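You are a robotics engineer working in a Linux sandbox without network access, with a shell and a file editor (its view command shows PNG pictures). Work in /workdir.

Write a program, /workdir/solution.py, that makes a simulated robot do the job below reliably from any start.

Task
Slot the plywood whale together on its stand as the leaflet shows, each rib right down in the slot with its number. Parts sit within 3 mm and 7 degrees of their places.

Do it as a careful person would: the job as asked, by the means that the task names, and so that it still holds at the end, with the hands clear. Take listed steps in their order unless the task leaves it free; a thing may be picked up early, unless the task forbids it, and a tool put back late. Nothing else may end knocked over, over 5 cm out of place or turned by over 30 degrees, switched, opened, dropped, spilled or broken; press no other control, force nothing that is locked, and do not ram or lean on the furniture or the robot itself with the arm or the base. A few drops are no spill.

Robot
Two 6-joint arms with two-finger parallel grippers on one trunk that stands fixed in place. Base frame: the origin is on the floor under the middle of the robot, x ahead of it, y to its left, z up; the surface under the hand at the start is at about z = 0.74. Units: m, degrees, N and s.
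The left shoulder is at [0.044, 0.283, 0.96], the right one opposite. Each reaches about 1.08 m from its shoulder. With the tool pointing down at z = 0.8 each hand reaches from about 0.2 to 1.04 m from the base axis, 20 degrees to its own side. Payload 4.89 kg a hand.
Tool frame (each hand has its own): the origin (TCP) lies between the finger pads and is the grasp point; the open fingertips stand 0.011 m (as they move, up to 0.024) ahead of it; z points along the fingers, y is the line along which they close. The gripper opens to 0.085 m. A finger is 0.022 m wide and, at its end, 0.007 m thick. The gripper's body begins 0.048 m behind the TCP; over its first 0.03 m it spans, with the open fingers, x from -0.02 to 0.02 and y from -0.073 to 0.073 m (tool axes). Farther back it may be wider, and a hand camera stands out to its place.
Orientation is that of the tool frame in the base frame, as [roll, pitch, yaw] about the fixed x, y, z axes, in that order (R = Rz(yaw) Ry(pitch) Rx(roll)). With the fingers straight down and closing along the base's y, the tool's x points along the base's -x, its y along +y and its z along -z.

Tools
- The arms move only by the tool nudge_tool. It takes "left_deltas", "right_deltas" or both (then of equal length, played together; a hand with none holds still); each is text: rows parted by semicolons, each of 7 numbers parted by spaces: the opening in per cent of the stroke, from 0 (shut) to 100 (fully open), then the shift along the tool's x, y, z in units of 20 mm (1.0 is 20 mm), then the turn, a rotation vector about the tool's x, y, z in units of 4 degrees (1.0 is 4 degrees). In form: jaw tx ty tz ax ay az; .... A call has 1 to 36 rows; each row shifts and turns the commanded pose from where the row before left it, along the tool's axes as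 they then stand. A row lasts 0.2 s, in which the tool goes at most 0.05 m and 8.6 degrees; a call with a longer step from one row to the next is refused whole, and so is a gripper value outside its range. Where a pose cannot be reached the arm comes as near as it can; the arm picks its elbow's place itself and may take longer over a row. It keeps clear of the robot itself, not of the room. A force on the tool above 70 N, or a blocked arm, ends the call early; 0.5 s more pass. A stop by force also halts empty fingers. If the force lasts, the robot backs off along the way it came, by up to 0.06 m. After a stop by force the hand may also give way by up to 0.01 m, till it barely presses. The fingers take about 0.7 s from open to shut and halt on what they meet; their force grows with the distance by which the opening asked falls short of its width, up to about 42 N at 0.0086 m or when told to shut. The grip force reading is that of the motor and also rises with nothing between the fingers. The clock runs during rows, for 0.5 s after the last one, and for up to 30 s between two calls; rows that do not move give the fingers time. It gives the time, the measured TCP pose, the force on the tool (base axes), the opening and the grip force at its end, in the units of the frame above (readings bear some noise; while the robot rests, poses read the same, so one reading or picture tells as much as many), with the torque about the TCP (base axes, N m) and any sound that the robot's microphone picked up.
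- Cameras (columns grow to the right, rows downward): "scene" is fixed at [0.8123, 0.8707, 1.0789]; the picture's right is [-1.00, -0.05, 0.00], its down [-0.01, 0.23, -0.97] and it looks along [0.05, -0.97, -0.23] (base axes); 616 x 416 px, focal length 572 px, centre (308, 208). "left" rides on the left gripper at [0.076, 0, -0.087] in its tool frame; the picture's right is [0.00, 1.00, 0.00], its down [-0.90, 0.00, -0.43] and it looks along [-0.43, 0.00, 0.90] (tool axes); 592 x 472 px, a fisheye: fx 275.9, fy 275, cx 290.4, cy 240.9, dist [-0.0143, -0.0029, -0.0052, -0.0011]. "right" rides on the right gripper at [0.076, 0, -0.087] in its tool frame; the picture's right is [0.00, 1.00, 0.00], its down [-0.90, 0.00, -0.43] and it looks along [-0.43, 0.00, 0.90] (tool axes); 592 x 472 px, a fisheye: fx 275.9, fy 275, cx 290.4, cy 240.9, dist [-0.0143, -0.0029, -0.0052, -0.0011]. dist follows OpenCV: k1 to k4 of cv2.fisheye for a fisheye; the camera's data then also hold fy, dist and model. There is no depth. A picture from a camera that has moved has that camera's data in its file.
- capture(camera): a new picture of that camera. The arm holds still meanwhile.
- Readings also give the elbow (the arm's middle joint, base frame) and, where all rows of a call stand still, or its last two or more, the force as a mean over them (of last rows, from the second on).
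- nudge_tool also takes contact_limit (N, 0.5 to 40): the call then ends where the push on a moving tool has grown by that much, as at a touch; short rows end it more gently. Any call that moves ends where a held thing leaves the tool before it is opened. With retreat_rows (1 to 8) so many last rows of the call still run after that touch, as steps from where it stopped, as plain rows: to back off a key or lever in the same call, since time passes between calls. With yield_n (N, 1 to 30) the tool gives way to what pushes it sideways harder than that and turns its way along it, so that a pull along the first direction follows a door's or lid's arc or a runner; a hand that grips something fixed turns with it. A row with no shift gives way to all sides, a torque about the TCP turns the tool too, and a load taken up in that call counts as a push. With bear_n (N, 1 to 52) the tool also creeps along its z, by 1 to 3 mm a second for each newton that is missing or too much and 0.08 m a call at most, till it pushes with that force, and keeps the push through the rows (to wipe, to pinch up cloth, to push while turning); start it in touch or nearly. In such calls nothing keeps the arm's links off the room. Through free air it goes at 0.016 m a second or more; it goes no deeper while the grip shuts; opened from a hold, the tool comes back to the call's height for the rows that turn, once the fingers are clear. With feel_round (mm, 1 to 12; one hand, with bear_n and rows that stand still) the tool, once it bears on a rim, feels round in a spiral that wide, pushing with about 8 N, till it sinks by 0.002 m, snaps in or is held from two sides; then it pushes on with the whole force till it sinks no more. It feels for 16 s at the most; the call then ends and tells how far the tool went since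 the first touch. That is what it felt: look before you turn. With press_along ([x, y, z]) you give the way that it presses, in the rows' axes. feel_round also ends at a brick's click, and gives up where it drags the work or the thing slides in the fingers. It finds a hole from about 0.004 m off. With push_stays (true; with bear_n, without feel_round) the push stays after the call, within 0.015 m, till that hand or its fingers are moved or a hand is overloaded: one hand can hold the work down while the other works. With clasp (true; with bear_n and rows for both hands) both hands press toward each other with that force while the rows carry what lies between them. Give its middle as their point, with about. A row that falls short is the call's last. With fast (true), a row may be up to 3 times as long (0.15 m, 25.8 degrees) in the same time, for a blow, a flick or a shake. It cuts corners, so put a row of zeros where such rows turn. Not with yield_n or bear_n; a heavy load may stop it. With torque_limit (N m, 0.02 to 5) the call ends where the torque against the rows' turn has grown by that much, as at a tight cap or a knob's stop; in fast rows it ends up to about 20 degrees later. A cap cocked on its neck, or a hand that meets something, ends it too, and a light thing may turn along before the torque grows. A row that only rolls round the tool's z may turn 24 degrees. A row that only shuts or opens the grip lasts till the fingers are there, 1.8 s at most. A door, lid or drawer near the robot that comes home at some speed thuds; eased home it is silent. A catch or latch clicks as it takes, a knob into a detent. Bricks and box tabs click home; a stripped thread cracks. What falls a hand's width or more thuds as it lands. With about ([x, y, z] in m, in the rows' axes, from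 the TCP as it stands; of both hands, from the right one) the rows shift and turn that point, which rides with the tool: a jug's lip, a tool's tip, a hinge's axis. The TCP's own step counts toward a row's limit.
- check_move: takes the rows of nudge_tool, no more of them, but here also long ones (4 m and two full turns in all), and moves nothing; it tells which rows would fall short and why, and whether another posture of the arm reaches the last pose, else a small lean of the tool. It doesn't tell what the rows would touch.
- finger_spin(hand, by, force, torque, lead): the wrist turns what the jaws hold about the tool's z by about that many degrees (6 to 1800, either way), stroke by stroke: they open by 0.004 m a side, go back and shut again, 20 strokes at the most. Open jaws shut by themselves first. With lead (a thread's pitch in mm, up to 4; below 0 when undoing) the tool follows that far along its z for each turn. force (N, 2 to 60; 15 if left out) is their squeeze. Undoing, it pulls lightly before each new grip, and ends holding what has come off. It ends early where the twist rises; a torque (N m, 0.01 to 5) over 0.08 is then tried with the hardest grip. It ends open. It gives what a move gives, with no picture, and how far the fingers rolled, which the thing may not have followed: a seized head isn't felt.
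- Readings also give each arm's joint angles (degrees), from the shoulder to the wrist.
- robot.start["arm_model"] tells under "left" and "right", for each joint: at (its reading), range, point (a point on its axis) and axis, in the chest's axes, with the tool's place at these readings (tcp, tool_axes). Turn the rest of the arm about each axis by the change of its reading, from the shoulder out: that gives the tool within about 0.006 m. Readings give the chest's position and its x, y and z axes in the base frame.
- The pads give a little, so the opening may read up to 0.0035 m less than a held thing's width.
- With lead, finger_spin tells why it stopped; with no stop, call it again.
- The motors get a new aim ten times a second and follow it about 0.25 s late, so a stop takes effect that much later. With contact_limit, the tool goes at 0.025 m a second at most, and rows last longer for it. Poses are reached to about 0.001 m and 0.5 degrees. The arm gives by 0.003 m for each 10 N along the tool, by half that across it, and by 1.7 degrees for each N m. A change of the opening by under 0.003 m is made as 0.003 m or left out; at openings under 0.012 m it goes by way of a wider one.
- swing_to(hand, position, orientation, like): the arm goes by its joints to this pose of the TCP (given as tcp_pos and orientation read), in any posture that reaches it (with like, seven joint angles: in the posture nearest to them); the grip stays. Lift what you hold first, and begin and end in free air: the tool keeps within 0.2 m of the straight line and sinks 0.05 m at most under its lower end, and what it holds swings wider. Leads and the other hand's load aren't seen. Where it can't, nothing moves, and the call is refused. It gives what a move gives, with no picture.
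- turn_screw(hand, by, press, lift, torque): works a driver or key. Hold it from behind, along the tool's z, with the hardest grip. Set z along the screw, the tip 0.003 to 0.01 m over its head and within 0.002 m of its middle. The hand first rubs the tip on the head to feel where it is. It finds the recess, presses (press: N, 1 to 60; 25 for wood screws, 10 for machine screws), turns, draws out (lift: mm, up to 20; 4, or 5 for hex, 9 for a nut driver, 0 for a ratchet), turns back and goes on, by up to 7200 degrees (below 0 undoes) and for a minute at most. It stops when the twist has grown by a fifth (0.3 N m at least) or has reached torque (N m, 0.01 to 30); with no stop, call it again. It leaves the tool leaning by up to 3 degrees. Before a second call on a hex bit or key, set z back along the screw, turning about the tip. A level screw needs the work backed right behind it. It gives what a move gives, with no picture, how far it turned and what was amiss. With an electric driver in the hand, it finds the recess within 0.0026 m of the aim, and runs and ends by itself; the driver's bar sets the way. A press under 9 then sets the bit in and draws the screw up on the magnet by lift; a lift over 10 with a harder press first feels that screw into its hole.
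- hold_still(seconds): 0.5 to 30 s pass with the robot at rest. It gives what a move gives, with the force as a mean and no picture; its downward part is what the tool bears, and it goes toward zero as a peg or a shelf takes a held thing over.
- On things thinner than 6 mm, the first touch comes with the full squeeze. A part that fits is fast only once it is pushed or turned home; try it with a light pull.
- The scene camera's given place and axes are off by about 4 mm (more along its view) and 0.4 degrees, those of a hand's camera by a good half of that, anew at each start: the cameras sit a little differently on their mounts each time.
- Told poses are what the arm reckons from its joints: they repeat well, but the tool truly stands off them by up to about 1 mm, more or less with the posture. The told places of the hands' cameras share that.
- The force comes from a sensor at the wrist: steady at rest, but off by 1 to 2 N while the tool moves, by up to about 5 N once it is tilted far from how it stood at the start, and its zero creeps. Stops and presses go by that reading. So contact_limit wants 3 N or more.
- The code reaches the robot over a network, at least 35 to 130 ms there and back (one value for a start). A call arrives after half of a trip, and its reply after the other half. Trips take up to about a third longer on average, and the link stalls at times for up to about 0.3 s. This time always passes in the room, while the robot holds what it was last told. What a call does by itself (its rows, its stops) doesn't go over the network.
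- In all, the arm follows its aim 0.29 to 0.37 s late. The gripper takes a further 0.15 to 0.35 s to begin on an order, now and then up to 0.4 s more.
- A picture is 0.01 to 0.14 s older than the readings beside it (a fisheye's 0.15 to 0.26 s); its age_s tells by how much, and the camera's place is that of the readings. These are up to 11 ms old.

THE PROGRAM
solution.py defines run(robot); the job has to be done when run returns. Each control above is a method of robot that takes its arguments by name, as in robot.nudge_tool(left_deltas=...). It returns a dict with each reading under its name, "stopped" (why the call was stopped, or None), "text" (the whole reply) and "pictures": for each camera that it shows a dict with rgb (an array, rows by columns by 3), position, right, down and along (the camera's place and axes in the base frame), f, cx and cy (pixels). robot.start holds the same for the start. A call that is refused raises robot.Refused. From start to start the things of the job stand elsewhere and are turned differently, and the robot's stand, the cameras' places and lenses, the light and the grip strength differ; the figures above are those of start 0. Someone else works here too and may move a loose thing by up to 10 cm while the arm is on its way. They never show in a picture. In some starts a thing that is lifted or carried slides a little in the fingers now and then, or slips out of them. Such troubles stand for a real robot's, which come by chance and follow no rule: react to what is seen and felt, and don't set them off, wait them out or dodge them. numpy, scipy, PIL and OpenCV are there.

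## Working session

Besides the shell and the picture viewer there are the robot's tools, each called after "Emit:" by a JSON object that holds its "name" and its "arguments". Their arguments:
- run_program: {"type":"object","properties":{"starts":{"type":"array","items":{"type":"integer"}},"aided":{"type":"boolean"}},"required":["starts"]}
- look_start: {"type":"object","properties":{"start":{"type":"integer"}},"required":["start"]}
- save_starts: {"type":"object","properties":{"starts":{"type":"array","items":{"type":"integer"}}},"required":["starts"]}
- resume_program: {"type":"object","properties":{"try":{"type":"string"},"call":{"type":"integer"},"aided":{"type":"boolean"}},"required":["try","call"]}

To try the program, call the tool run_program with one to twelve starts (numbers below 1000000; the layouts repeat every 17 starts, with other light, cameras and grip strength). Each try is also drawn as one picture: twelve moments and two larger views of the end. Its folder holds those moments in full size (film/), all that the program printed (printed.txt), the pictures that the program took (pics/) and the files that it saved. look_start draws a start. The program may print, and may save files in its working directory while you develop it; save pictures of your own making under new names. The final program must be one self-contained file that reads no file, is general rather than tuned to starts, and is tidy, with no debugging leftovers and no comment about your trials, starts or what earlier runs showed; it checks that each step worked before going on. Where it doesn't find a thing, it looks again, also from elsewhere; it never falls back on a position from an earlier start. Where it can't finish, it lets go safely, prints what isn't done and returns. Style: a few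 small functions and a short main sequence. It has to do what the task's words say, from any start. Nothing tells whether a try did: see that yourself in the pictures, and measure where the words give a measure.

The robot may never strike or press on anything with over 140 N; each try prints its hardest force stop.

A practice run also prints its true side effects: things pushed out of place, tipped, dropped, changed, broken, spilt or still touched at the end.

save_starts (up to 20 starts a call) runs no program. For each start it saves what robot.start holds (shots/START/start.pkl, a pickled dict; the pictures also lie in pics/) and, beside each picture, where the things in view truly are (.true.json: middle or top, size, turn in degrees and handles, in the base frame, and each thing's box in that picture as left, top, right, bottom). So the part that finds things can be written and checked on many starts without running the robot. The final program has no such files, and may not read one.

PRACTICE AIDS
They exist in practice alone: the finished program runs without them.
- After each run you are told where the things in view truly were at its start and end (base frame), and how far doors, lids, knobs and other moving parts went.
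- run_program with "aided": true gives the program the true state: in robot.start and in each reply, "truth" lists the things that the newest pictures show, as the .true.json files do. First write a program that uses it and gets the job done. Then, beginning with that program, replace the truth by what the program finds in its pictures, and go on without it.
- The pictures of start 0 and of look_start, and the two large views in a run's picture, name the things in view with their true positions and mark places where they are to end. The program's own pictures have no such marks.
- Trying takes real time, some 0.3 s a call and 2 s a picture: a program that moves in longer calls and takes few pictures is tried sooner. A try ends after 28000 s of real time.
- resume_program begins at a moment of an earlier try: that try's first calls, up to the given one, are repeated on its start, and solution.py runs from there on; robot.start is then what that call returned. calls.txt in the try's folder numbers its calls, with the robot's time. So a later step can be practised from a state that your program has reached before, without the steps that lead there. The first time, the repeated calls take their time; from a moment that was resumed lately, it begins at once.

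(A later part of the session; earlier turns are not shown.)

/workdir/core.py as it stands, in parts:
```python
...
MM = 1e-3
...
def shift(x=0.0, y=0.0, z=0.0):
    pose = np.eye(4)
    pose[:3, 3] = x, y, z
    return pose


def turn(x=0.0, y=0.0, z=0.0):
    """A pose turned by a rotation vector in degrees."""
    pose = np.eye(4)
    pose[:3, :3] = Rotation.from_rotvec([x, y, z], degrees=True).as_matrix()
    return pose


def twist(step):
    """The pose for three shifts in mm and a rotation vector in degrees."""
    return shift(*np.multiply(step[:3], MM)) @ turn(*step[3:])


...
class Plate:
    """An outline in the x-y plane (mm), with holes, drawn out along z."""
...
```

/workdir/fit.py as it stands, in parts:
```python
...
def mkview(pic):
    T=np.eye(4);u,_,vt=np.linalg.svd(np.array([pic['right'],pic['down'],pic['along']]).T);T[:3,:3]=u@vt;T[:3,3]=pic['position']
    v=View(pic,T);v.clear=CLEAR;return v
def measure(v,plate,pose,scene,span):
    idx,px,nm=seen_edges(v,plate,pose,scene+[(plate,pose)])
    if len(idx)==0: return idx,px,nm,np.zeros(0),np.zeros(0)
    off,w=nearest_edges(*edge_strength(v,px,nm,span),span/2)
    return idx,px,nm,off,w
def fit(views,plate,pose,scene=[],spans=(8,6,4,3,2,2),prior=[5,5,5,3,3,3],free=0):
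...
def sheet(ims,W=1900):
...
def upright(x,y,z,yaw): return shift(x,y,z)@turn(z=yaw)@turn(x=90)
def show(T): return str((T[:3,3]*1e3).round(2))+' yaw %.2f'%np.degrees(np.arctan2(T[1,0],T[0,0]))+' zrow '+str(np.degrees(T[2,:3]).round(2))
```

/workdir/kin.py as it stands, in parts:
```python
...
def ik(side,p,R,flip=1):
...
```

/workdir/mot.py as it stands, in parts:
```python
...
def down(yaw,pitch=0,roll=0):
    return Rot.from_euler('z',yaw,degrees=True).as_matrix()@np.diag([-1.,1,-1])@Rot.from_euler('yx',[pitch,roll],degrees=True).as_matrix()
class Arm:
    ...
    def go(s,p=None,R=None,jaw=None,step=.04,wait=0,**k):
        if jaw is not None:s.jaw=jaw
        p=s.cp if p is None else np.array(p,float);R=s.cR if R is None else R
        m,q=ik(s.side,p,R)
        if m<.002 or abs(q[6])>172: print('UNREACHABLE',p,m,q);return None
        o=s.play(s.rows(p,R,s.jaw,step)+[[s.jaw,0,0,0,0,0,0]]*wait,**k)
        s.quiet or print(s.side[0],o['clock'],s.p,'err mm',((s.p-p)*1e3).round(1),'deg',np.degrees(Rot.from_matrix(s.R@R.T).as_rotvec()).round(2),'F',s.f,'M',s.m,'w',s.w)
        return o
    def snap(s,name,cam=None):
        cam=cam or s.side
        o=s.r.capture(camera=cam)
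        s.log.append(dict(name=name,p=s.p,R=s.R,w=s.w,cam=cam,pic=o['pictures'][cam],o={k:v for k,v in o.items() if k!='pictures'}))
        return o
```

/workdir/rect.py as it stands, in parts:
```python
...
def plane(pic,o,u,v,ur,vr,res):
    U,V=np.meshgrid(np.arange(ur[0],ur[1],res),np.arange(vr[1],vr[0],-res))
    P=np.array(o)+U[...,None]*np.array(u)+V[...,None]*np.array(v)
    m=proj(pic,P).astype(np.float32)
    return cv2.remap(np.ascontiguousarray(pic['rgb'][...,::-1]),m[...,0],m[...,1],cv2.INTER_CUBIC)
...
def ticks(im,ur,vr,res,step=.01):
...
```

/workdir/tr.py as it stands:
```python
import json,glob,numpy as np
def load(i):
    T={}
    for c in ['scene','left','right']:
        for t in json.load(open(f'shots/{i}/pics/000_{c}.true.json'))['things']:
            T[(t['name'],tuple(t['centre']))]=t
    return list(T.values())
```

View /workdir/v/a.png

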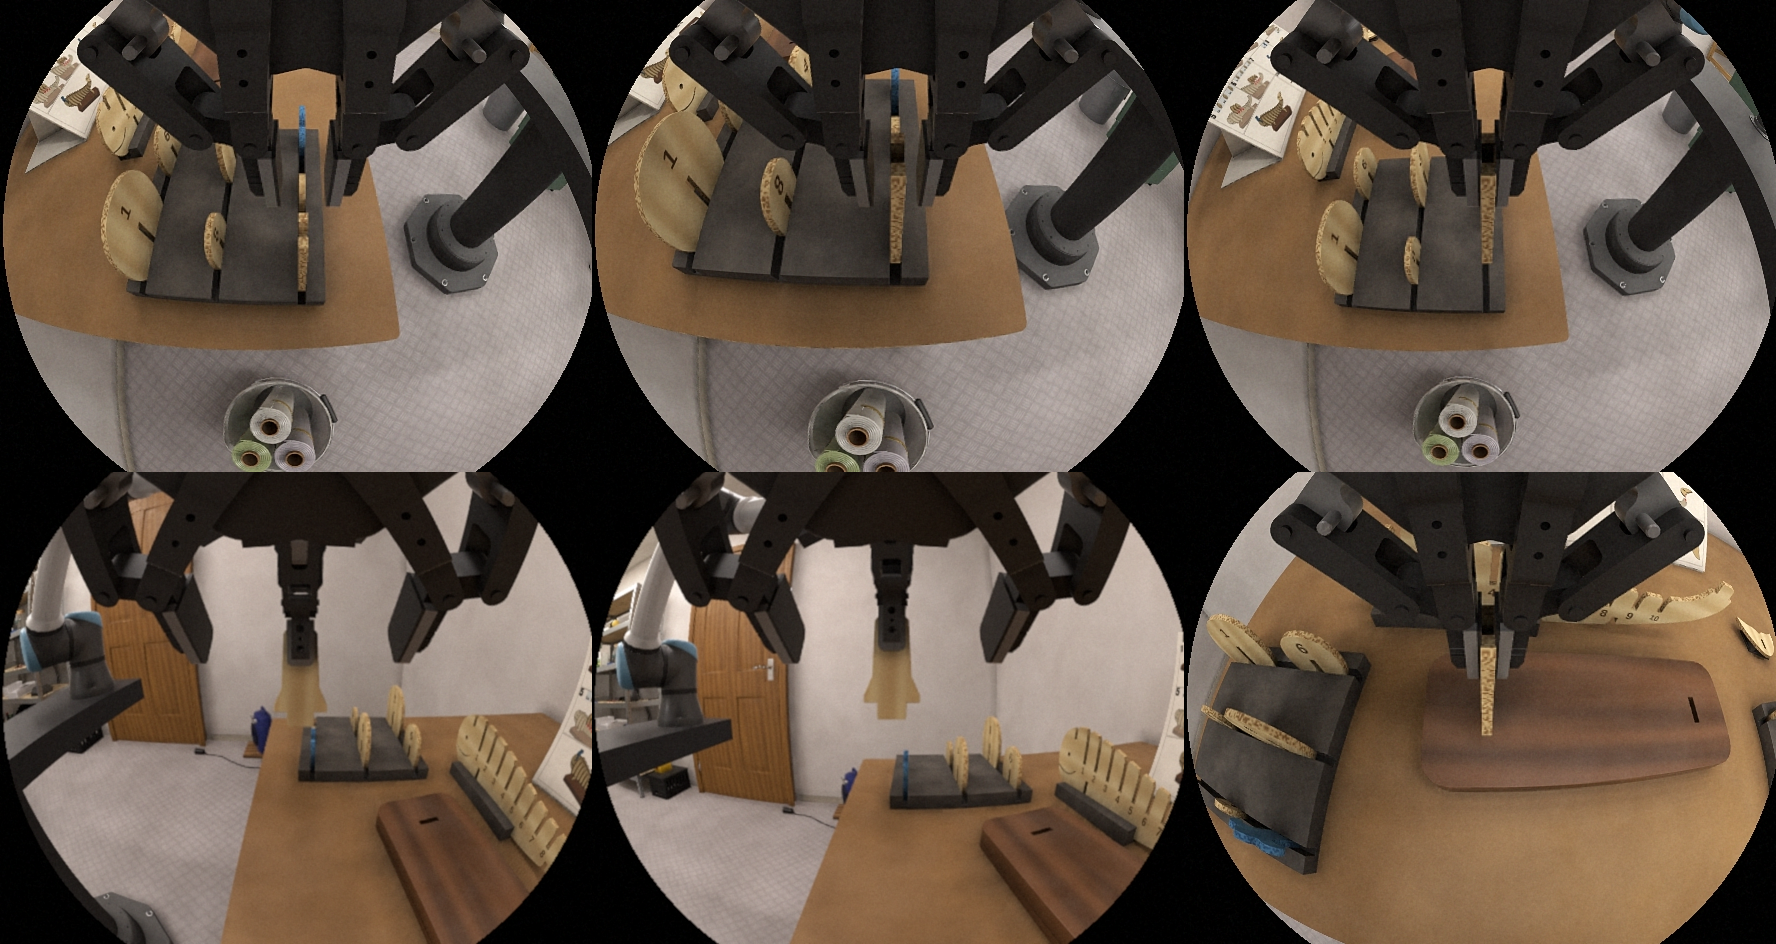

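```bash
cd /workdir; grep -A5 -e 'offset 0' runs/005_start1/printed.txt | cut -c1-145; cat > t2.py <<'E'
from fit import *;import models as M
from rect import plane,ticks
H={'left':[1.93,-0.039,-2.09,-0.28,-0.263,0.07],'right':[-0.586,-0.174,-3.515,-0.415,0.243,0.134]}
def V1(l):
    v=mkview(l['pic']);v.pose=v.pose@twist(H[l['cam']]);p=v.pose
    v.lens=dict(v.lens,position=p[:3,3],right=p[:3,0],down=p[:3,1],along=p[:3,2]);return v
if __name__=='__main__':
    L=pickle.load(open('runs/005_start1/log.pkl','rb'))
    ur=(-.04,.04);vr=(-.09,.07);res=.0002
    cv2.imwrite('v/a.png',ticks(plane(V1(L[6]).lens,L[4]['p']-[0,.003,0],[1,0,0],[0,0,1],ur,vr,res),ur,vr,res))
E
python3 t2.py
```

```text
offset 0.6
l 42.2 [0.7989 0.0219 0.8495] err mm [ 0.6 -0.4 -0.5] deg [-0.01  0.1  -0.  ] F [-0.3 -0.2 -0.3] M [ 0.03 -0.04  0.  ] w 0.0059
l 44.5 [0.7986 0.0218 0.8377] err mm [ 0.3 -0.5 -0.3] deg [0. 0. 0.] F [ 0.1 -0.8  0.1] M [0.09 0.03 0.  ] w 0.0059
l 46.0 [0.7985 0.0218 0.8377] err mm [ 0.2 -0.5 -0.3] deg [-0.01  0.1  -0.  ] F [ 0.1 -0.6  0.3] M [0.07 0.03 0.01] w 0.0059
l 47.0 [0.7984 0.0221 0.8498] err mm [ 0.1 -0.2 -0.2] deg [-0.01  0.1  -0.  ] F [ 0.3 -0.4  0. ] M [0.05 0.05 0.  ] w 0.0059
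offset 0
l 48.3 [0.7985 0.022  0.8498] err mm [ 0.1  0.3 -0.2] deg [-0.01  0.1  -0.  ] F [ 0.4 -0.4 -0.2] M [ 0.02  0.07 -0.01] w 0.0059
l 50.5 [0.7985 0.0218 0.8383] err mm [0.1 0.1 0.3] deg [-0.21  0.08  0.  ] F [0.1 1.3 0.5] M [0.08 0.03 0.03] w 0.0059
l 52.0 [0.7985 0.0218 0.8381] err mm [0.1 0.1 0.1] deg [-0.21  0.08  0.  ] F [0.4 1.2 0.4] M [0.07 0.03 0.02] w 0.0059
l 52.9 [0.7991 0.0216 0.8499] err mm [ 0.7 -0.1 -0.1] deg [-0.42  0.16  0.  ] F [ 0.3 -0.4 -0.1] M [ 0.05  0.05 -0.02] w 0.0059
offset -0.6
```

View /workdir/v/a.png

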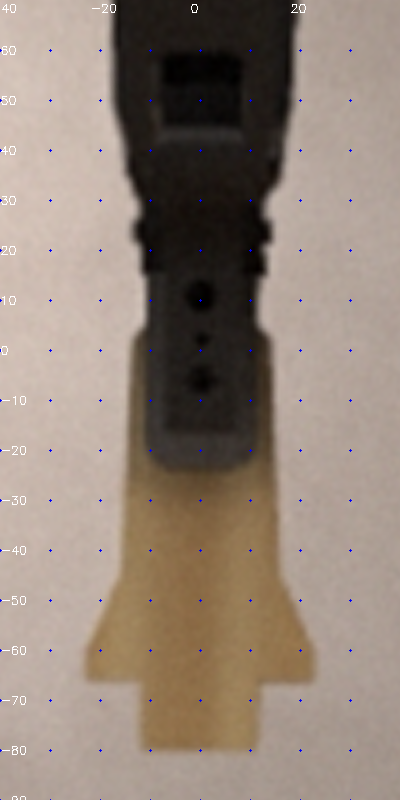

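```bash
cd /workdir; cat > t3.py <<'E'
from fit import *;import models as M
from rect import plane,ticks
L=pickle.load(open('cal4.pkl','rb'));V=[mkview(l['cal0']) for l in L]
from scipy.optimize import minimize
def fitbox(ids,dims,T,prior=[5,5,.01,.01,.01,3]):
    # dims: length,width,height -> scan each for the best edge score
    dims=list(dims)
    def mk(d): return Plate(M.box(-d[0]/2,d[0]/2,-d[1]/2,d[1]/2),d[2],creases=True),T@shift(z=d[2]/2e3)
    def score(d):
        P,Q=mk(d);Q,q=fit([V[i] for i in ids],P,Q,prior=prior,spans=(8,5,3,2));s=0
        for i in ids:
            idx,px,nm,off,w=measure(V[i],P,Q,[],3);s+=(w*np.exp(-off**2/.5)).sum()
        return s/q[0],Q
    for it in range(2):
      for k in range(3):
        c=dims[k]+np.arange(-3,3.1,1)*(1.5 if it==0 else .5);sc=[score(dims[:k]+[x]+dims[k+1:])[0] for x in c];dims[k]=c[np.argmax(sc)]
    print(dims,score(dims)[0],show(score(dims)[1]));return score(dims)[1]
A=fitbox(range(16,26),[186,190,20],shift(.755,.236,.74)@turn(z=-3))
B=fitbox(range(26,35),[186,170,20],shift(.763,-.416,.74)@turn(z=10))
C=fitbox([0,1,2,3,4,8,9,10,15],[30,160,20],shift(.909,.063,.74))
ur=(-.11,.11);res=.0003
cv2.imwrite('v/a.png',np.hstack([ticks(plane(L[i]['cal0'],np.r_[T[:2,3],.76],-T[:3,1],T[:3,0],ur,ur,res),ur,ur,res) for i,T in((16,A),(26,B))]))
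E
python3 t3.py
```

```text
[np.float64(190.5), np.float64(194.0), np.float64(20.5)] 0.41858477370400193 [755.19 233.7  750.25] yaw -2.88 zrow [-0.   0.  57.3]
[np.float64(190.0), np.float64(176.0), np.float64(19.5)] 0.3016882627226166 [ 763.43 -416.2   749.75] yaw 9.56 zrow [ 0.   0.  57.3]
[np.float64(24.5), np.float64(160.5), np.float64(20.0)] 0.574072609731358 [903.75  63.76 750.  ] yaw -0.33 zrow [ 0.  -0.  57.3]
```

View /workdir/v/a.png

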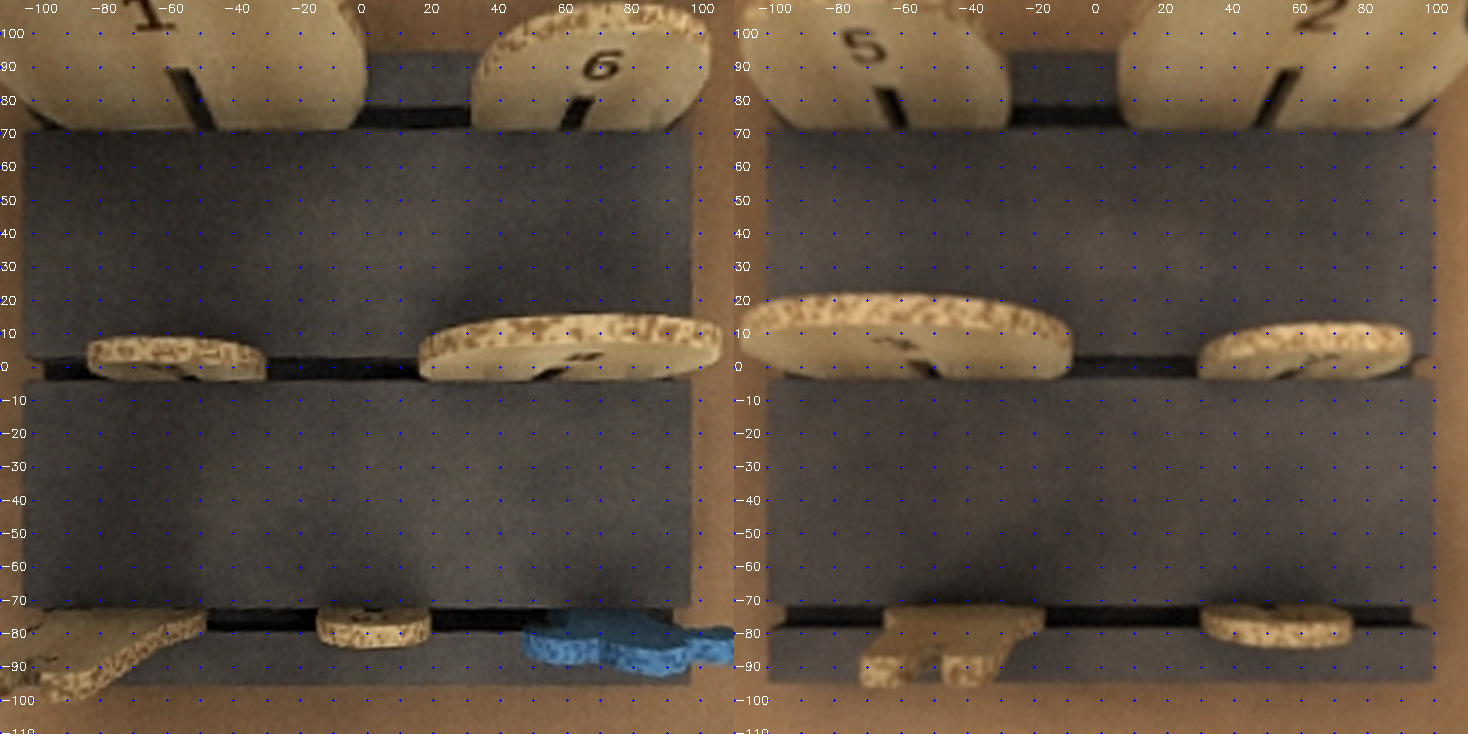

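```bash
cd /workdir; cat > body.py <<'E'
import sys;sys.path.insert(0,'/workdir')
from mot import *
def run(robot):
    log=[];L=Arm(robot,'left',log);R=Arm(robot,'right',log)
    try: main(robot,L,R)
    finally: pickle.dump(log,open('log.pkl','wb'))
def extra(o): print('   >>',[l for l in o['text'].split('\n') if not l.startswith(('left','right','chest','clock'))],[(t['name'],t['centre'],t['yaw'],t['tilt']) for t in o['truth'] if t['name'] in('whale stand',)])
def main(robot,L,R):
    L.quiet=R.quiet=True
    L.go([.6838,.3085,.90],down(-93),jaw=25)
    L.go([.6838,.3085,.828],step=.02);L.go(jaw=0,wait=1)
    L.go([.6838,.3085,.93],step=.02)
    a=np.radians(6.3);n=np.array([-np.sin(a),np.cos(a),0]);u=np.array([np.cos(a),np.sin(a),0])
    m=np.array([.7985,.0218,.8452])
    L.go(m+[0,0,.06],down(6.3));L.quiet=False
    for d,e,F in ((1.5,0,8),(-1.2,1.2,8),(.8,-1.5,4)):
        print('offset',d,e)
        L.go(m+n*d/1e3+u*e/1e3+[0,0,.002],wait=1)
        o=L.go(wait=2,bear_n=F,feel_round=3);extra(o);L.cp=L.p.copy()
        if F>4: L.go(L.cp+[0,0,.02])
    print('push')
    L.go(L.cp-[0,0,.002],step=.001)
    extra(L.go(L.cp-[0,0,.015],step=.002,contact_limit=15))
    print('pull')
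    for i in range(3): L.go(L.cp+[0,0,.001],wait=2)
    for i in range(3): L.go(L.cp-[0,0,.001],wait=2)
    L.go(jaw=25);L.quiet=True;L.go(L.cp+[0,0,.06],step=.02,wait=2);L.snap('post');L.go([.7,.3,.98],down(0))
    R.go([.6828,-.3895,.90],down(100),jaw=25)
    R.go([.6828,-.3895,.828],step=.02);R.go(jaw=0,wait=1)
    R.go([.6828,-.3895,.93],step=.02)
    m=m-n*.182
    R.go(m+[0,0,.06],down(6.3));R.quiet=False
    R.go(m+[0,0,.002],wait=1)
    o=R.go(wait=2,bear_n=12,feel_round=3);extra(o);R.cp=R.p.copy()
    R.go(jaw=25);R.quiet=True;R.go(R.cp+[0,0,.06],step=.02,wait=2);R.snap('post');R.go([.7,-.3,.98],down(0))
    L.go([.76,-.05,.92],down(6,-30),jaw=100,wait=2);L.snap('both')
E
cp body.py solution.py
```

```text
(no output)
```

Emit:
{"name": "run_program", "arguments": {"starts": [1], "aided": true}}

```text
start 1: the program ran to its end; ended at 128 s after 38 calls; force stops 0; side effects: none; picture: runs/006_start1/film.png
truly, at the start (base frame, m): whale stand middle [0.807, -0.068, 0.752], turned -84.0 degrees; forked post middle [0.683, 0.309, 0.788], turned -3.0 degrees; forked post middle [0.682, -0.389, 0.788], turned 10.0 degrees; whale spine middle [0.909, -0.015, 0.798], turned -90.0 degrees; whale rib middle [0.831, 0.278, 0.793], turned -3.0 degrees; whale rib middle [0.844, -0.451, 0.791], turned 10.0 degrees; whale rib middle [0.754, -0.367, 0.788], turned 10.0 degrees; whale rib middle [0.751, 0.182, 0.785], turned -3.0 degrees; whale rib middle [0.826, -0.345, 0.782], turned 10.0 degrees; whale rib middle [0.826, 0.17, 0.778], turned -3.0 degrees; whale rib middle [0.771, -0.47, 0.775], turned 10.0 degrees; whale rib middle [0.756, 0.287, 0.771], turned -3.0 degrees; whale rib middle [0.697, -0.478, 0.768], turned 10.0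 degrees; whale rib middle [0.679, 0.236, 0.764], turned -3.0 degrees; water spout middle [0.675, 0.169, 0.779], turned -3.0 degrees; tail fluke middle [0.957, -0.387, 0.757], turned 0.0 degrees
truly, at the end (base frame, m): whale stand middle [0.799, -0.064, 0.752], turned -84.0 degrees; forked post middle [0.79, 0.026, 0.792], turned 95.0 degrees; forked post middle [0.817, -0.161, 0.807], turned -84.0 degrees; whale spine middle [0.909, -0.015, 0.798], turned -90.0 degrees; whale rib middle [0.831, 0.278, 0.793], turned -3.0 degrees; whale rib middle [0.844, -0.451, 0.791], turned 10.0 degrees; whale rib middle [0.754, -0.367, 0.788], turned 10.0 degrees; whale rib middle [0.751, 0.182, 0.785], turned -3.0 degrees; whale rib middle [0.826, -0.345, 0.782], turned 10.0 degrees; whale rib middle [0.826, 0.17, 0.778], turned -3.0 degrees; whale rib middle [0.771, -0.47, 0.775], turned 10.0 degrees; whale rib middle [0.757, 0.287, 0.771], turned -3.0 degrees; whale rib middle [0.697, -0.478, 0.768], turned 10.0 degrees; whale rib middle [0.679, 0.236, 0.764], turned -3.0 degrees; water spout middle [0.675, 0.169, 0.779], turned -3.0 degrees; tail fluke middle [0.957, -0.387, 0.757], turned 0.0 degrees
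8001 0.0242 0.86  ] err mm [ 0.5  2.2 -4.5] deg [-0.03  0.3  -0.9 ] F [ 0.6 -0.7 -0.8] M [ 0.09  0.1  -0.02] w 0.0059
offset 0.8 -1.5
l 53.5 [0.7975 0.0242 0.8426] err mm [ 0.6  1.8 -4.6] deg [-0.13  0.29 -0.8 ] F [ 0.  -1.3  0.4] M [0.02 0.03 0.  ] w 0.0059
l 72.6 [0.7919 0.0252 0.83  ] err mm [ -5.    2.8 -17.2] deg [ 0.19  0.12 -1.9 ] F [-1.2 -2.4  3.5] M [-0.13 -0.02  0.29] w 0.0059
   >> ['the left tool went since the first touch: [-0.0056, 0.0012, -0.0005]'] [('whale stand', [0.8, -0.066, 0.752], -84.0, 0)]
push
l 73.9 [0.7918 0.0255 0.83  ] err mm [-0.1  0.3  2. ] deg [-0.1  -0.01 -1.  ] F [ 0.1 -1.8  6.2] M [-0.09  0.11  0.01] w 0.0059
STOP stopped in row 6 (left hand): the force on the tool changed by as much as was asked; the c
l 75.7 [0.792  0.0255 0.83  ] err mm [ 0.1  0.3 17. ] deg [-0.1  -0.01 -1.  ] F [ 0.1 -2.9  0.3] M [-0.09 -0.04  0.01] w 0.0059
   >> ["stopped in row 6 (left hand): the force on the tool changed by as much as was asked; the commanded pose now lies on the row's line, as far along as the tool got"] [('whale stand', [0.8, -0.066, 0.752], -84.0, 0)]
pull
l 77.1 [0.792  0.0256 0.83  ] err mm [ 0.   0.1 -1. ] deg [-0.  -0.   0.1] F [ 0.4 -3.2 -0.3] M [-0.09 -0.04  0.04] w 0.0059
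l 78.4 [0.7917 0.0262 0.8315] err mm [-0.3  0.7 -0.5] deg [ 0.29  0.13 -0.  ] F [ 0.3 -0.7 -0.4] M [ 0.04  0.04 -0.01] w 0.0059
l 79.7 [0.7916 0.0262 0.8325] err mm [-0.4  0.7 -0.5] deg [0.3  0.03 0.  ] F [ 0.1 -0.3 -0.8] M [ 0.    0.   -0.01] w 0.0059
l 81.0 [0.7915 0.026  0.8314] err mm [-0.5  0.5 -0.6] deg [0.3  0.03 0.  ] F [-0.5 -0.7 -0.6] M [ 0.08 -0.08 -0.01] w 0.0059
l 82.3 [0.7915 0.026  0.8303] err mm [-0.5  0.5 -0.7] deg [0.3  0.03 0.  ] F [-0.1 -0.9 -0.2] M [ 0.11 -0.03 -0.01] w 0.0059
l 83.7 [0.7915 0.0263 0.83  ] err mm [-0.5  0.8  0. ] deg [0. 0. 0.] F [-0.6 -2.7  1.4] M [-0.11  0.    0.01] w 0.0059
l 85.0 [0.7918 0.0268 0.8296] err mm [-0.2  1.3 -0.4] deg [ 0.51 -0.05  0.  ] F [-0.1 -0.2 -0.2] M [ 0.02 -0.01 -0.02] w 0.0209
r 102.9 [ 0.818  -0.1595  0.8501] err mm [-0.5 -0.4  2.9] deg [-0.09 -0.11  0.2 ] F [-2.2 -0.7  7.9] M [0.   0.06 0.02] w 0.0059
r 119.8 [ 0.8158 -0.1608  0.8494] err mm [-2.7 -1.7  2.2] deg [-0.42 -0.75 -0.7 ] F [ 1.6 -2.3  9.6] M [-0.08 -0.14  0.02] w 0.0059
   >> ['the right tool went since the first touch: [-0.0023, -0.0014, -0.0003]'] [('whale stand', [0.799, -0.064, 0.752], -84.0, 0)]
r 121.5 [ 0.8158 -0.1606  0.8494] err mm [0.  0.2 0. ] deg [-0.44 -0.65 -0.7 ] F [-0.5  0.1  0.4] M [ 0.   -0.08  0.  ] w 0.0209
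```

```bash
cd /workdir; cut -c1-420 runs/006_start1/printed.txt | head -16; tail -3 runs/006_start1/calls.txt
```

```text
offset 1.5 0
l 13.7 [0.7983 0.0235 0.8458] err mm [-0.   0.2 -1.4] deg [-0.3  -0.03 -0.2 ] F [ 0.3 -0.9 -0.2] M [0.11 0.03 0.  ] w 0.0059
l 32.1 [0.7979 0.0236 0.831 ] err mm [ -0.4   0.3 -16.2] deg [ 0.48  0.25 -1.3 ] F [-4.5  3.5  7.6] M [0.27 0.2  0.23] w 0.0059
   >> ['the left tool went since the first touch: [-0.0001, 0.0008, -0.0004]'] [('whale stand', [0.805, -0.066, 0.752], -84.0, 0)]
l 33.0 [0.7979 0.0227 0.8468] err mm [ 0.  -0.9 -4.2] deg [-0.03  0.3  -0.8 ] F [0.7 0.1 0.1] M [-0.03  0.11 -0.01] w 0.0059
offset -1.2 1.2
l 34.1 [0.8    0.0191 0.845 ] err mm [ 0.2 -1.6 -2.2] deg [ 0.07  0.31 -0.8 ] F [-0.5  0.4  3.2] M [0.05 0.12 0.  ] w 0.0059
l 51.4 [0.7996 0.022  0.8445] err mm [-0.2  1.3 -2.7] deg [-0.33  0.37 -2.3 ] F [-3.2 -2.5  9.1] M [-0.12  0.14 -0.03] w 0.0059
   >> ['the left tool went since the first touch: [-0.0005, 0.0027, -0.0004]'] [('whale stand', [0.805, -0.067, 0.752], -84.0, 0)]
l 52.4 [0.8001 0.0242 0.86  ] err mm [ 0.5  2.2 -4.5] deg [-0.03  0.3  -0.9 ] F [ 0.6 -0.7 -0.8] M [ 0.09  0.1  -0.02] w 0.0059
offset 0.8 -1.5
l 53.5 [0.7975 0.0242 0.8426] err mm [ 0.6  1.8 -4.6] deg [-0.13  0.29 -0.8 ] F [ 0.  -1.3  0.4] M [0.02 0.03 0.  ] w 0.0059
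l 72.6 [0.7919 0.0252 0.83  ] err mm [ -5.    2.8 -17.2] deg [ 0.19  0.12 -1.9 ] F [-1.2 -2.4  3.5] M [-0.13 -0.02  0.29] w 0.0059
   >> ['the left tool went since the first touch: [-0.0056, 0.0012, -0.0005]'] [('whale stand', [0.8, -0.066, 0.752], -84.0, 0)]
push
l 73.9 [0.7918 0.0255 0.83  ] err mm [-0.1  0.3  2. ] deg [-0.1  -0.01 -1.  ] F [ 0.1 -1.8  6.2] M [-0.09  0.11  0.01] w 0.0059
36 125.2 s nudge_tool
37 128.3 s nudge_tool
38 128.4 s capture
```

```bash
cd /workdir; cat > reach2.py <<'E'
from kin import ik
from fit import *
from tr import load
import models as M
def tool(flip,tilt): # in part frame
    return turn(z=tilt)@turn(x=90)@turn(z=180*flip)
H={96:0,89:1,81:2,74:3,67:4,60:5,53:6,46:7,39:8,32:9}
zs=[99,96.5,93.5,90.5,87.5,86,86,88,92.5,99]
for i in range(17):
    T=load(i);st=[t for t in T if t['name']=='whale stand'][0]
    S=upright(*st['centre'][:2],.74,st['yaw']);out=[]
    for t in T:
        if t['size'][0]!=.006: continue
        P=upright(*t['centre'],t['yaw']-90);h=t['size'][2]
        if t['name']=='whale rib': k=H[round(t['size'][1]*1e3)];G=S@shift((-104+26*k)*MM,zs[k]*MM);nm='r%d'%(k+1);up=h*.95
        elif t['name']=='forked post': G=S@shift(-.091*np.sign(t['centre'][1]),.052);nm='p';up=.03
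        else: G=S@shift(-.13,.15);nm='sp';up=.04
        G=G@turn(y=90);best=None
        for side in('left','right'):
          for f in(0,1):
           for g in(0,1):
            for tilt in range(-50,51,10):
                grip=tool(f,tilt)@shift(z=-(h/2+.005))
                Q=G@turn(y=180*g)
                m=[ik(side,X[:3,3],X[:3,:3]) for X in(P@grip,shift(z=.03)@P@grip,Q@grip,shift(z=up)@Q@grip)]
                mm=min(x[0] for x in m)
                c=(mm>.008,-abs(tilt) if mm>.008 else mm,mm)
                if best is None or c>best[0]: best=(c,side[0],tilt,mm)
        out.append('%s:%s%d%s'%(nm,best[1],abs(best[2]),'' if best[0][0] else '!%.0f'%(best[3]*1e3)))
    print(i,' '.join(out))
E
python3 reach2.py
```

```text
0 p:l0 p:r0 r1:l0 r2:r10 r3:r0 r4:l10 r5:r0 r6:l10 r7:r0 r8:l10 r9:r0 r10:r10 sp:l0
1 p:l0 p:r0 r1:l0 r2:r0 r3:r0 r4:l0 r5:r0 r6:l10 r7:r0 r8:l20 r9:r0 r10:r0 sp:l0
2 p:l0 p:r0 r1:l0 r2:r10 r3:r0 r4:l0 r5:r0 r6:l10 r7:r0 r8:l20 r9:r0 r10:l30 sp:l0
3 p:l0 p:r0 r1:l0 r2:r0 r3:r0 r4:l0 r5:r0 r6:l0 r7:r0 r8:l0 r9:r0 r10:l10 sp:l0
4 p:l10 p:r0 r1:l10 r2:r10 r3:r0 r4:l20 r5:r0 r6:l20 r7:r0 r8:l20 r9:r0 r10:r0 sp:l10
5 p:l0 p:r0 r1:l0 r2:r20 r3:r10 r4:l0 r5:r10 r6:l0 r7:r0 r8:l10 r9:r0 r10:l10 sp:l0
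6 p:l0 p:r0 r1:l0 r2:r0 r3:r0 r4:l0 r5:r0 r6:l10 r7:r0 r8:l20 r9:r0 r10:r0 sp:l0
7 p:l0 p:r0 r1:l0 r2:r0 r3:r0 r4:l0 r5:r0 r6:l0 r7:r0 r8:l0 r9:r0 r10:l10 sp:l0
8 p:l0 p:r0 r1:l0 r2:r30 r3:r20 r4:l0 r5:r10 r6:l0 r7:r0 r8:l0 r9:r0 r10:l10 sp:l0
9 p:l0 p:r0 r1:l0 r2:r0 r3:r0 r4:l0 r5:r0 r6:l0 r7:r0 r8:l0 r9:r0 r10:l10 sp:l0
10 p:l0 p:r0 r1:l0 r2:r0 r3:r0 r4:l0 r5:r0 r6:l0 r7:r0 r8:l10 r9:r0 r10:r0 sp:l0
11 p:l0 p:r0 r1:l0 r2:r0 r3:r0 r4:l0 r5:r0 r6:l0 r7:r0 r8:l0 r9:r0 r10:l0 sp:l0
12 p:l10 p:r0 r1:l10 r2:r10 r3:r10 r4:r10 r5:r0 r6:l30 r7:r0 r8:r30 r9:r0 r10:r0 sp:l10
13 p:l0 p:r0 r1:l0 r2:r10 r3:r10 r4:l10 r5:r0 r6:l10 r7:r0 r8:l20 r9:r0 r10:r20 sp:l0
14 p:l0 p:l0 r1:l0 r2:r10 r3:l0 r4:l0 r5:r10 r6:l0 r7:r10 r8:l0 r9:l0 r10:l0 sp:l0
15 p:l0 p:r0 r1:l0 r2:r20 r3:r20 r4:l0 r5:r10 r6:l0 r7:r0 r8:l0 r9:r0 r10:l10 sp:l0
16 p:l0 p:r0 r1:l0 r2:r30 r3:r20 r4:l0 r5:r10 r6:l0 r7:r0 r8:l10 r9:r0 r10:l10 sp:l0
```

```bash
cd /workdir; cat > body.py <<'E'
import sys;sys.path.insert(0,'/workdir')
from mot import *
def run(robot):
    log=[];L=Arm(robot,'left',log);R=Arm(robot,'right',log)
    try: main(robot,L,R)
    finally: pickle.dump(log,open('log.pkl','wb'))
def main(robot,L,R):
    L.quiet=R.quiet=True
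    def both(name):
        o=R.snap(name);L.log[-1].update(hp=L.p,hR=L.R,hw=L.w)
    R.go([.62,-.2,.98],down(90,-40))
    R.go([.62,-.06,.93],down(90,-60),wait=3)
    L.go([.62,.2,1.],down(-90))
    for j in (100,50,10):
        L.go([.62,.08,.93],down(-90),jaw=j,wait=3);both('grip%d'%j);L.snap('own%d'%j)
    L.go([.62,.08,.93],down(0),jaw=100,wait=3);both('side')
    for name,x,y,top in(('rib1',.8315,.278,.84),('rib4',.7515,.182,.824),('rib10',.680,.236,.783),('spout',.676,.169,.812)):
        z=top+.010
        L.go([x,y,.93],down(-93),jaw=25)
        L.go([x,y,z],step=.02,wait=2);L.snap('pre'+name);L.go(jaw=0,wait=1)
        L.go([x,y,.97],step=.02)
        L.go([.62,.03,.98],down(0),wait=3);both(name);L.snap('own'+name)
        L.go([.62,.03,.96],down(0),wait=3);both(name)
        L.go([x,y,.97],down(-93));L.go([x,y,z+.02],wait=1);L.go([x,y,z+.001],step=.004,contact_limit=4);L.go(jaw=25);L.go([x,y,.93]);L.cp=L.p.copy()
    R.go([.55,-.4,1.05],down(0))
    L.quiet=False
    L.go([.88,.04,.95],down(89.6,30),jaw=30)
    p=np.array([.9092,.038,.822])
    L.go(p+[0,.02,.035],wait=2);L.snap('prespine')
    L.go(p,step=.02,wait=2);L.snap('prespine');L.go(jaw=0,wait=1)
    L.go(p+[0,0,.03],step=.01,wait=2);L.snap('ownspine')
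    L.go([.8,.06,.98]);L.go([.70,.12,1.],down(0,30),wait=3);L.snap('ownspine')
    R.go([.66,-.2,.98],down(90,-40))
    for x in (.72,.64,.80,.86):
        R.go([x,-.0,.96],down(90,-60),wait=3);both('spine')
    R.go([.75,-.12,.96],down(90,-60),wait=3);both('spine')
E
cp body.py solution.py
```

```text
(no output)
```

Emit:
{"name": "run_program", "arguments": {"starts": [1]}}

```text
start 1: the program ran to its end; ended at 146 s after 97 calls; force stops 0; side effects: none; picture: runs/007_start1/film.png
truly, at the start (base frame, m): whale stand middle [0.807, -0.068, 0.752], turned -84.0 degrees; forked post middle [0.683, 0.309, 0.788], turned -3.0 degrees; forked post middle [0.682, -0.389, 0.788], turned 10.0 degrees; whale spine middle [0.909, -0.015, 0.798], turned -90.0 degrees; whale rib middle [0.831, 0.278, 0.793], turned -3.0 degrees; whale rib middle [0.844, -0.451, 0.791], turned 10.0 degrees; whale rib middle [0.754, -0.367, 0.788], turned 10.0 degrees; whale rib middle [0.751, 0.182, 0.785], turned -3.0 degrees; whale rib middle [0.826, -0.345, 0.782], turned 10.0 degrees; whale rib middle [0.826, 0.17, 0.778], turned -3.0 degrees; whale rib middle [0.771, -0.47, 0.775], turned 10.0 degrees; whale rib middle [0.756, 0.287, 0.771], turned -3.0 degrees; whale rib middle [0.697, -0.478, 0.768], turned 10.0 degrees; whale rib middle [0.679, 0.236, 0.764], turned -3.0 degrees; water spout middle [0.675, 0.169, 0.779], turned -3.0 degrees; tail fluke middle [0.957, -0.387, 0.757], turned 0.0 degrees
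truly, at the end (base frame, m): whale stand middle [0.807, -0.068, 0.752], turned -84.0 degrees; forked post middle [0.683, 0.309, 0.788], turned -3.0 degrees; forked post middle [0.682, -0.389, 0.788], turned 10.0 degrees; whale spine middle [0.909, -0.015, 0.798], turned -90.0 degrees; whale rib middle [0.832, 0.279, 0.793], turned -3.0 degrees; whale rib middle [0.844, -0.451, 0.791], turned 10.0 degrees; whale rib middle [0.754, -0.367, 0.788], turned 10.0 degrees; whale rib middle [0.751, 0.182, 0.785], turned -3.0 degrees; whale rib middle [0.826, -0.345, 0.782], turned 10.0 degrees; whale rib middle [0.826, 0.17, 0.778], turned -3.0 degrees; whale rib middle [0.771, -0.47, 0.775], turned 10.0 degrees; whale rib middle [0.757, 0.287, 0.771], turned -3.0 degrees; whale rib middle [0.697, -0.478, 0.768], turned 10.0 degrees; whale rib middle [0.679, 0.235, 0.764], turned -3.0 degrees; water spout middle [0.676, 0.168, 0.779], turned -3.0 degrees; tail fluke middle [0.957, -0.387, 0.757], turned 0.0 degrees
STOP stopped in row 4 (left hand): the force on the tool changed by as much as was asked; the c
STOP stopped in row 4 (left hand): the force on the tool changed by as much as was asked; the c
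l 121.3 [0.7869 0.0974 0.9411] err mm [-93.1  57.4  -8.9] deg [ 0.41 21.05 78.03] F [ 1.1 -0.3  0. ] M [ 0.01  0.16 -0.04] w 0.0259
l 123.0 [0.7503 0.1091 0.8498] err mm [-158.9   51.1   -7.2] deg [ 0.22 21.   78.61] F [ 1.1 -0.5  0.2] M [ 0.07  0.15 -0.03] w 0.0259
l 124.9 [0.7595 0.0983 0.8127] err mm [-149.7   60.3   -9.3] deg [ 0.32 20.97 78.12] F [1.  0.1 0.3] M [ 0.    0.14 -0.03] w 0.0259
l 126.7 [0.7595 0.0984 0.8128] err mm [-149.7   60.4   -9.2] deg [ 0.32 20.97 78.12] F [1.  0.1 0.5] M [ 0.01  0.15 -0.03] w 0.0
l 128.6 [0.7679 0.1038 0.8412] err mm [-141.3   65.8  -10.8] deg [ 0.22 21.   78.61] F [ 1.4 -0.3 -0.1] M [ 0.03  0.17 -0.03] w 0.0
l 130.4 [0.7624 0.031  0.9936] err mm [-37.6 -29.   13.6] deg [ 0.46 20.98 78.17] F [ 1.3 -0.4 -0.5] M [ 0.04  0.14 -0.04] w 0.0
l 131.5 [0.7574 0.0235 0.9989] err mm [ 57.4 -96.5  -1.1] deg [ 18.54  20.49 160.49] F [ 1.5 -0.5 -0.2] M [ 0.05  0.19 -0.06] w 0.0
```

```bash
cd /workdir; python3 -c "
from fit import *;from t2 import V1
from rect import plane,ticks
L=pickle.load(open('runs/007_start1/log.pkl','rb'))
print([(i,l['name']) for i,l in enumerate(L)])
ims=[]
def o(i,ur,vr,res,ax=0,off=-.003):
    l=L[i];u=np.array([1.,0,0]);return ticks(plane(V1(l).lens,l['hp']+[0,off,0],u,[0,0,1],ur,vr,res),ur,vr,res)
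N={l['name']:i for i,l in enumerate(L)}
ims=[o(N['rib1'],(-.052,.052),(-.11,0),.0002),o(N['rib4'],(-.042,.042),(-.11,0),.0002),o(N['rib10'],(-.025,.025),(-.11,0),.0002),o(N['spout'],(-.035,.035),(-.11,0),.0002)]
ims+=[o(N[k],(-.085,.085),(-.03,.16),.0004,off=-.011) for k in('grip100','grip50','grip10')]+[o(N['side'],(-.12,.085),(-.03,.16),.0004,off=0)]
cv2.imwrite('v/a.png',sheet(ims))
"
```

```text
[(0, 'grip100'), (1, 'own100'), (2, 'grip50'), (3, 'own50'), (4, 'grip10'), (5, 'own10'), (6, 'side'), (7, 'prerib1'), (8, 'rib1'), (9, 'ownrib1'), (10, 'rib1'), (11, 'prerib4'), (12, 'rib4'), (13, 'ownrib4'), (14, 'rib4'), (15, 'prerib10'), (16, 'rib10'), (17, 'ownrib10'), (18, 'rib10'), (19, 'prespout'), (20, 'spout'), (21, 'ownspout'), (22, 'spout'), (23, 'prespine'), (24, 'prespine'), (25, 'ownspine'), (26, 'ownspine'), (27, 'spine'), (28, 'spine'), (29, 'spine'), (30, 'spine'), (31, 'spine')]
```

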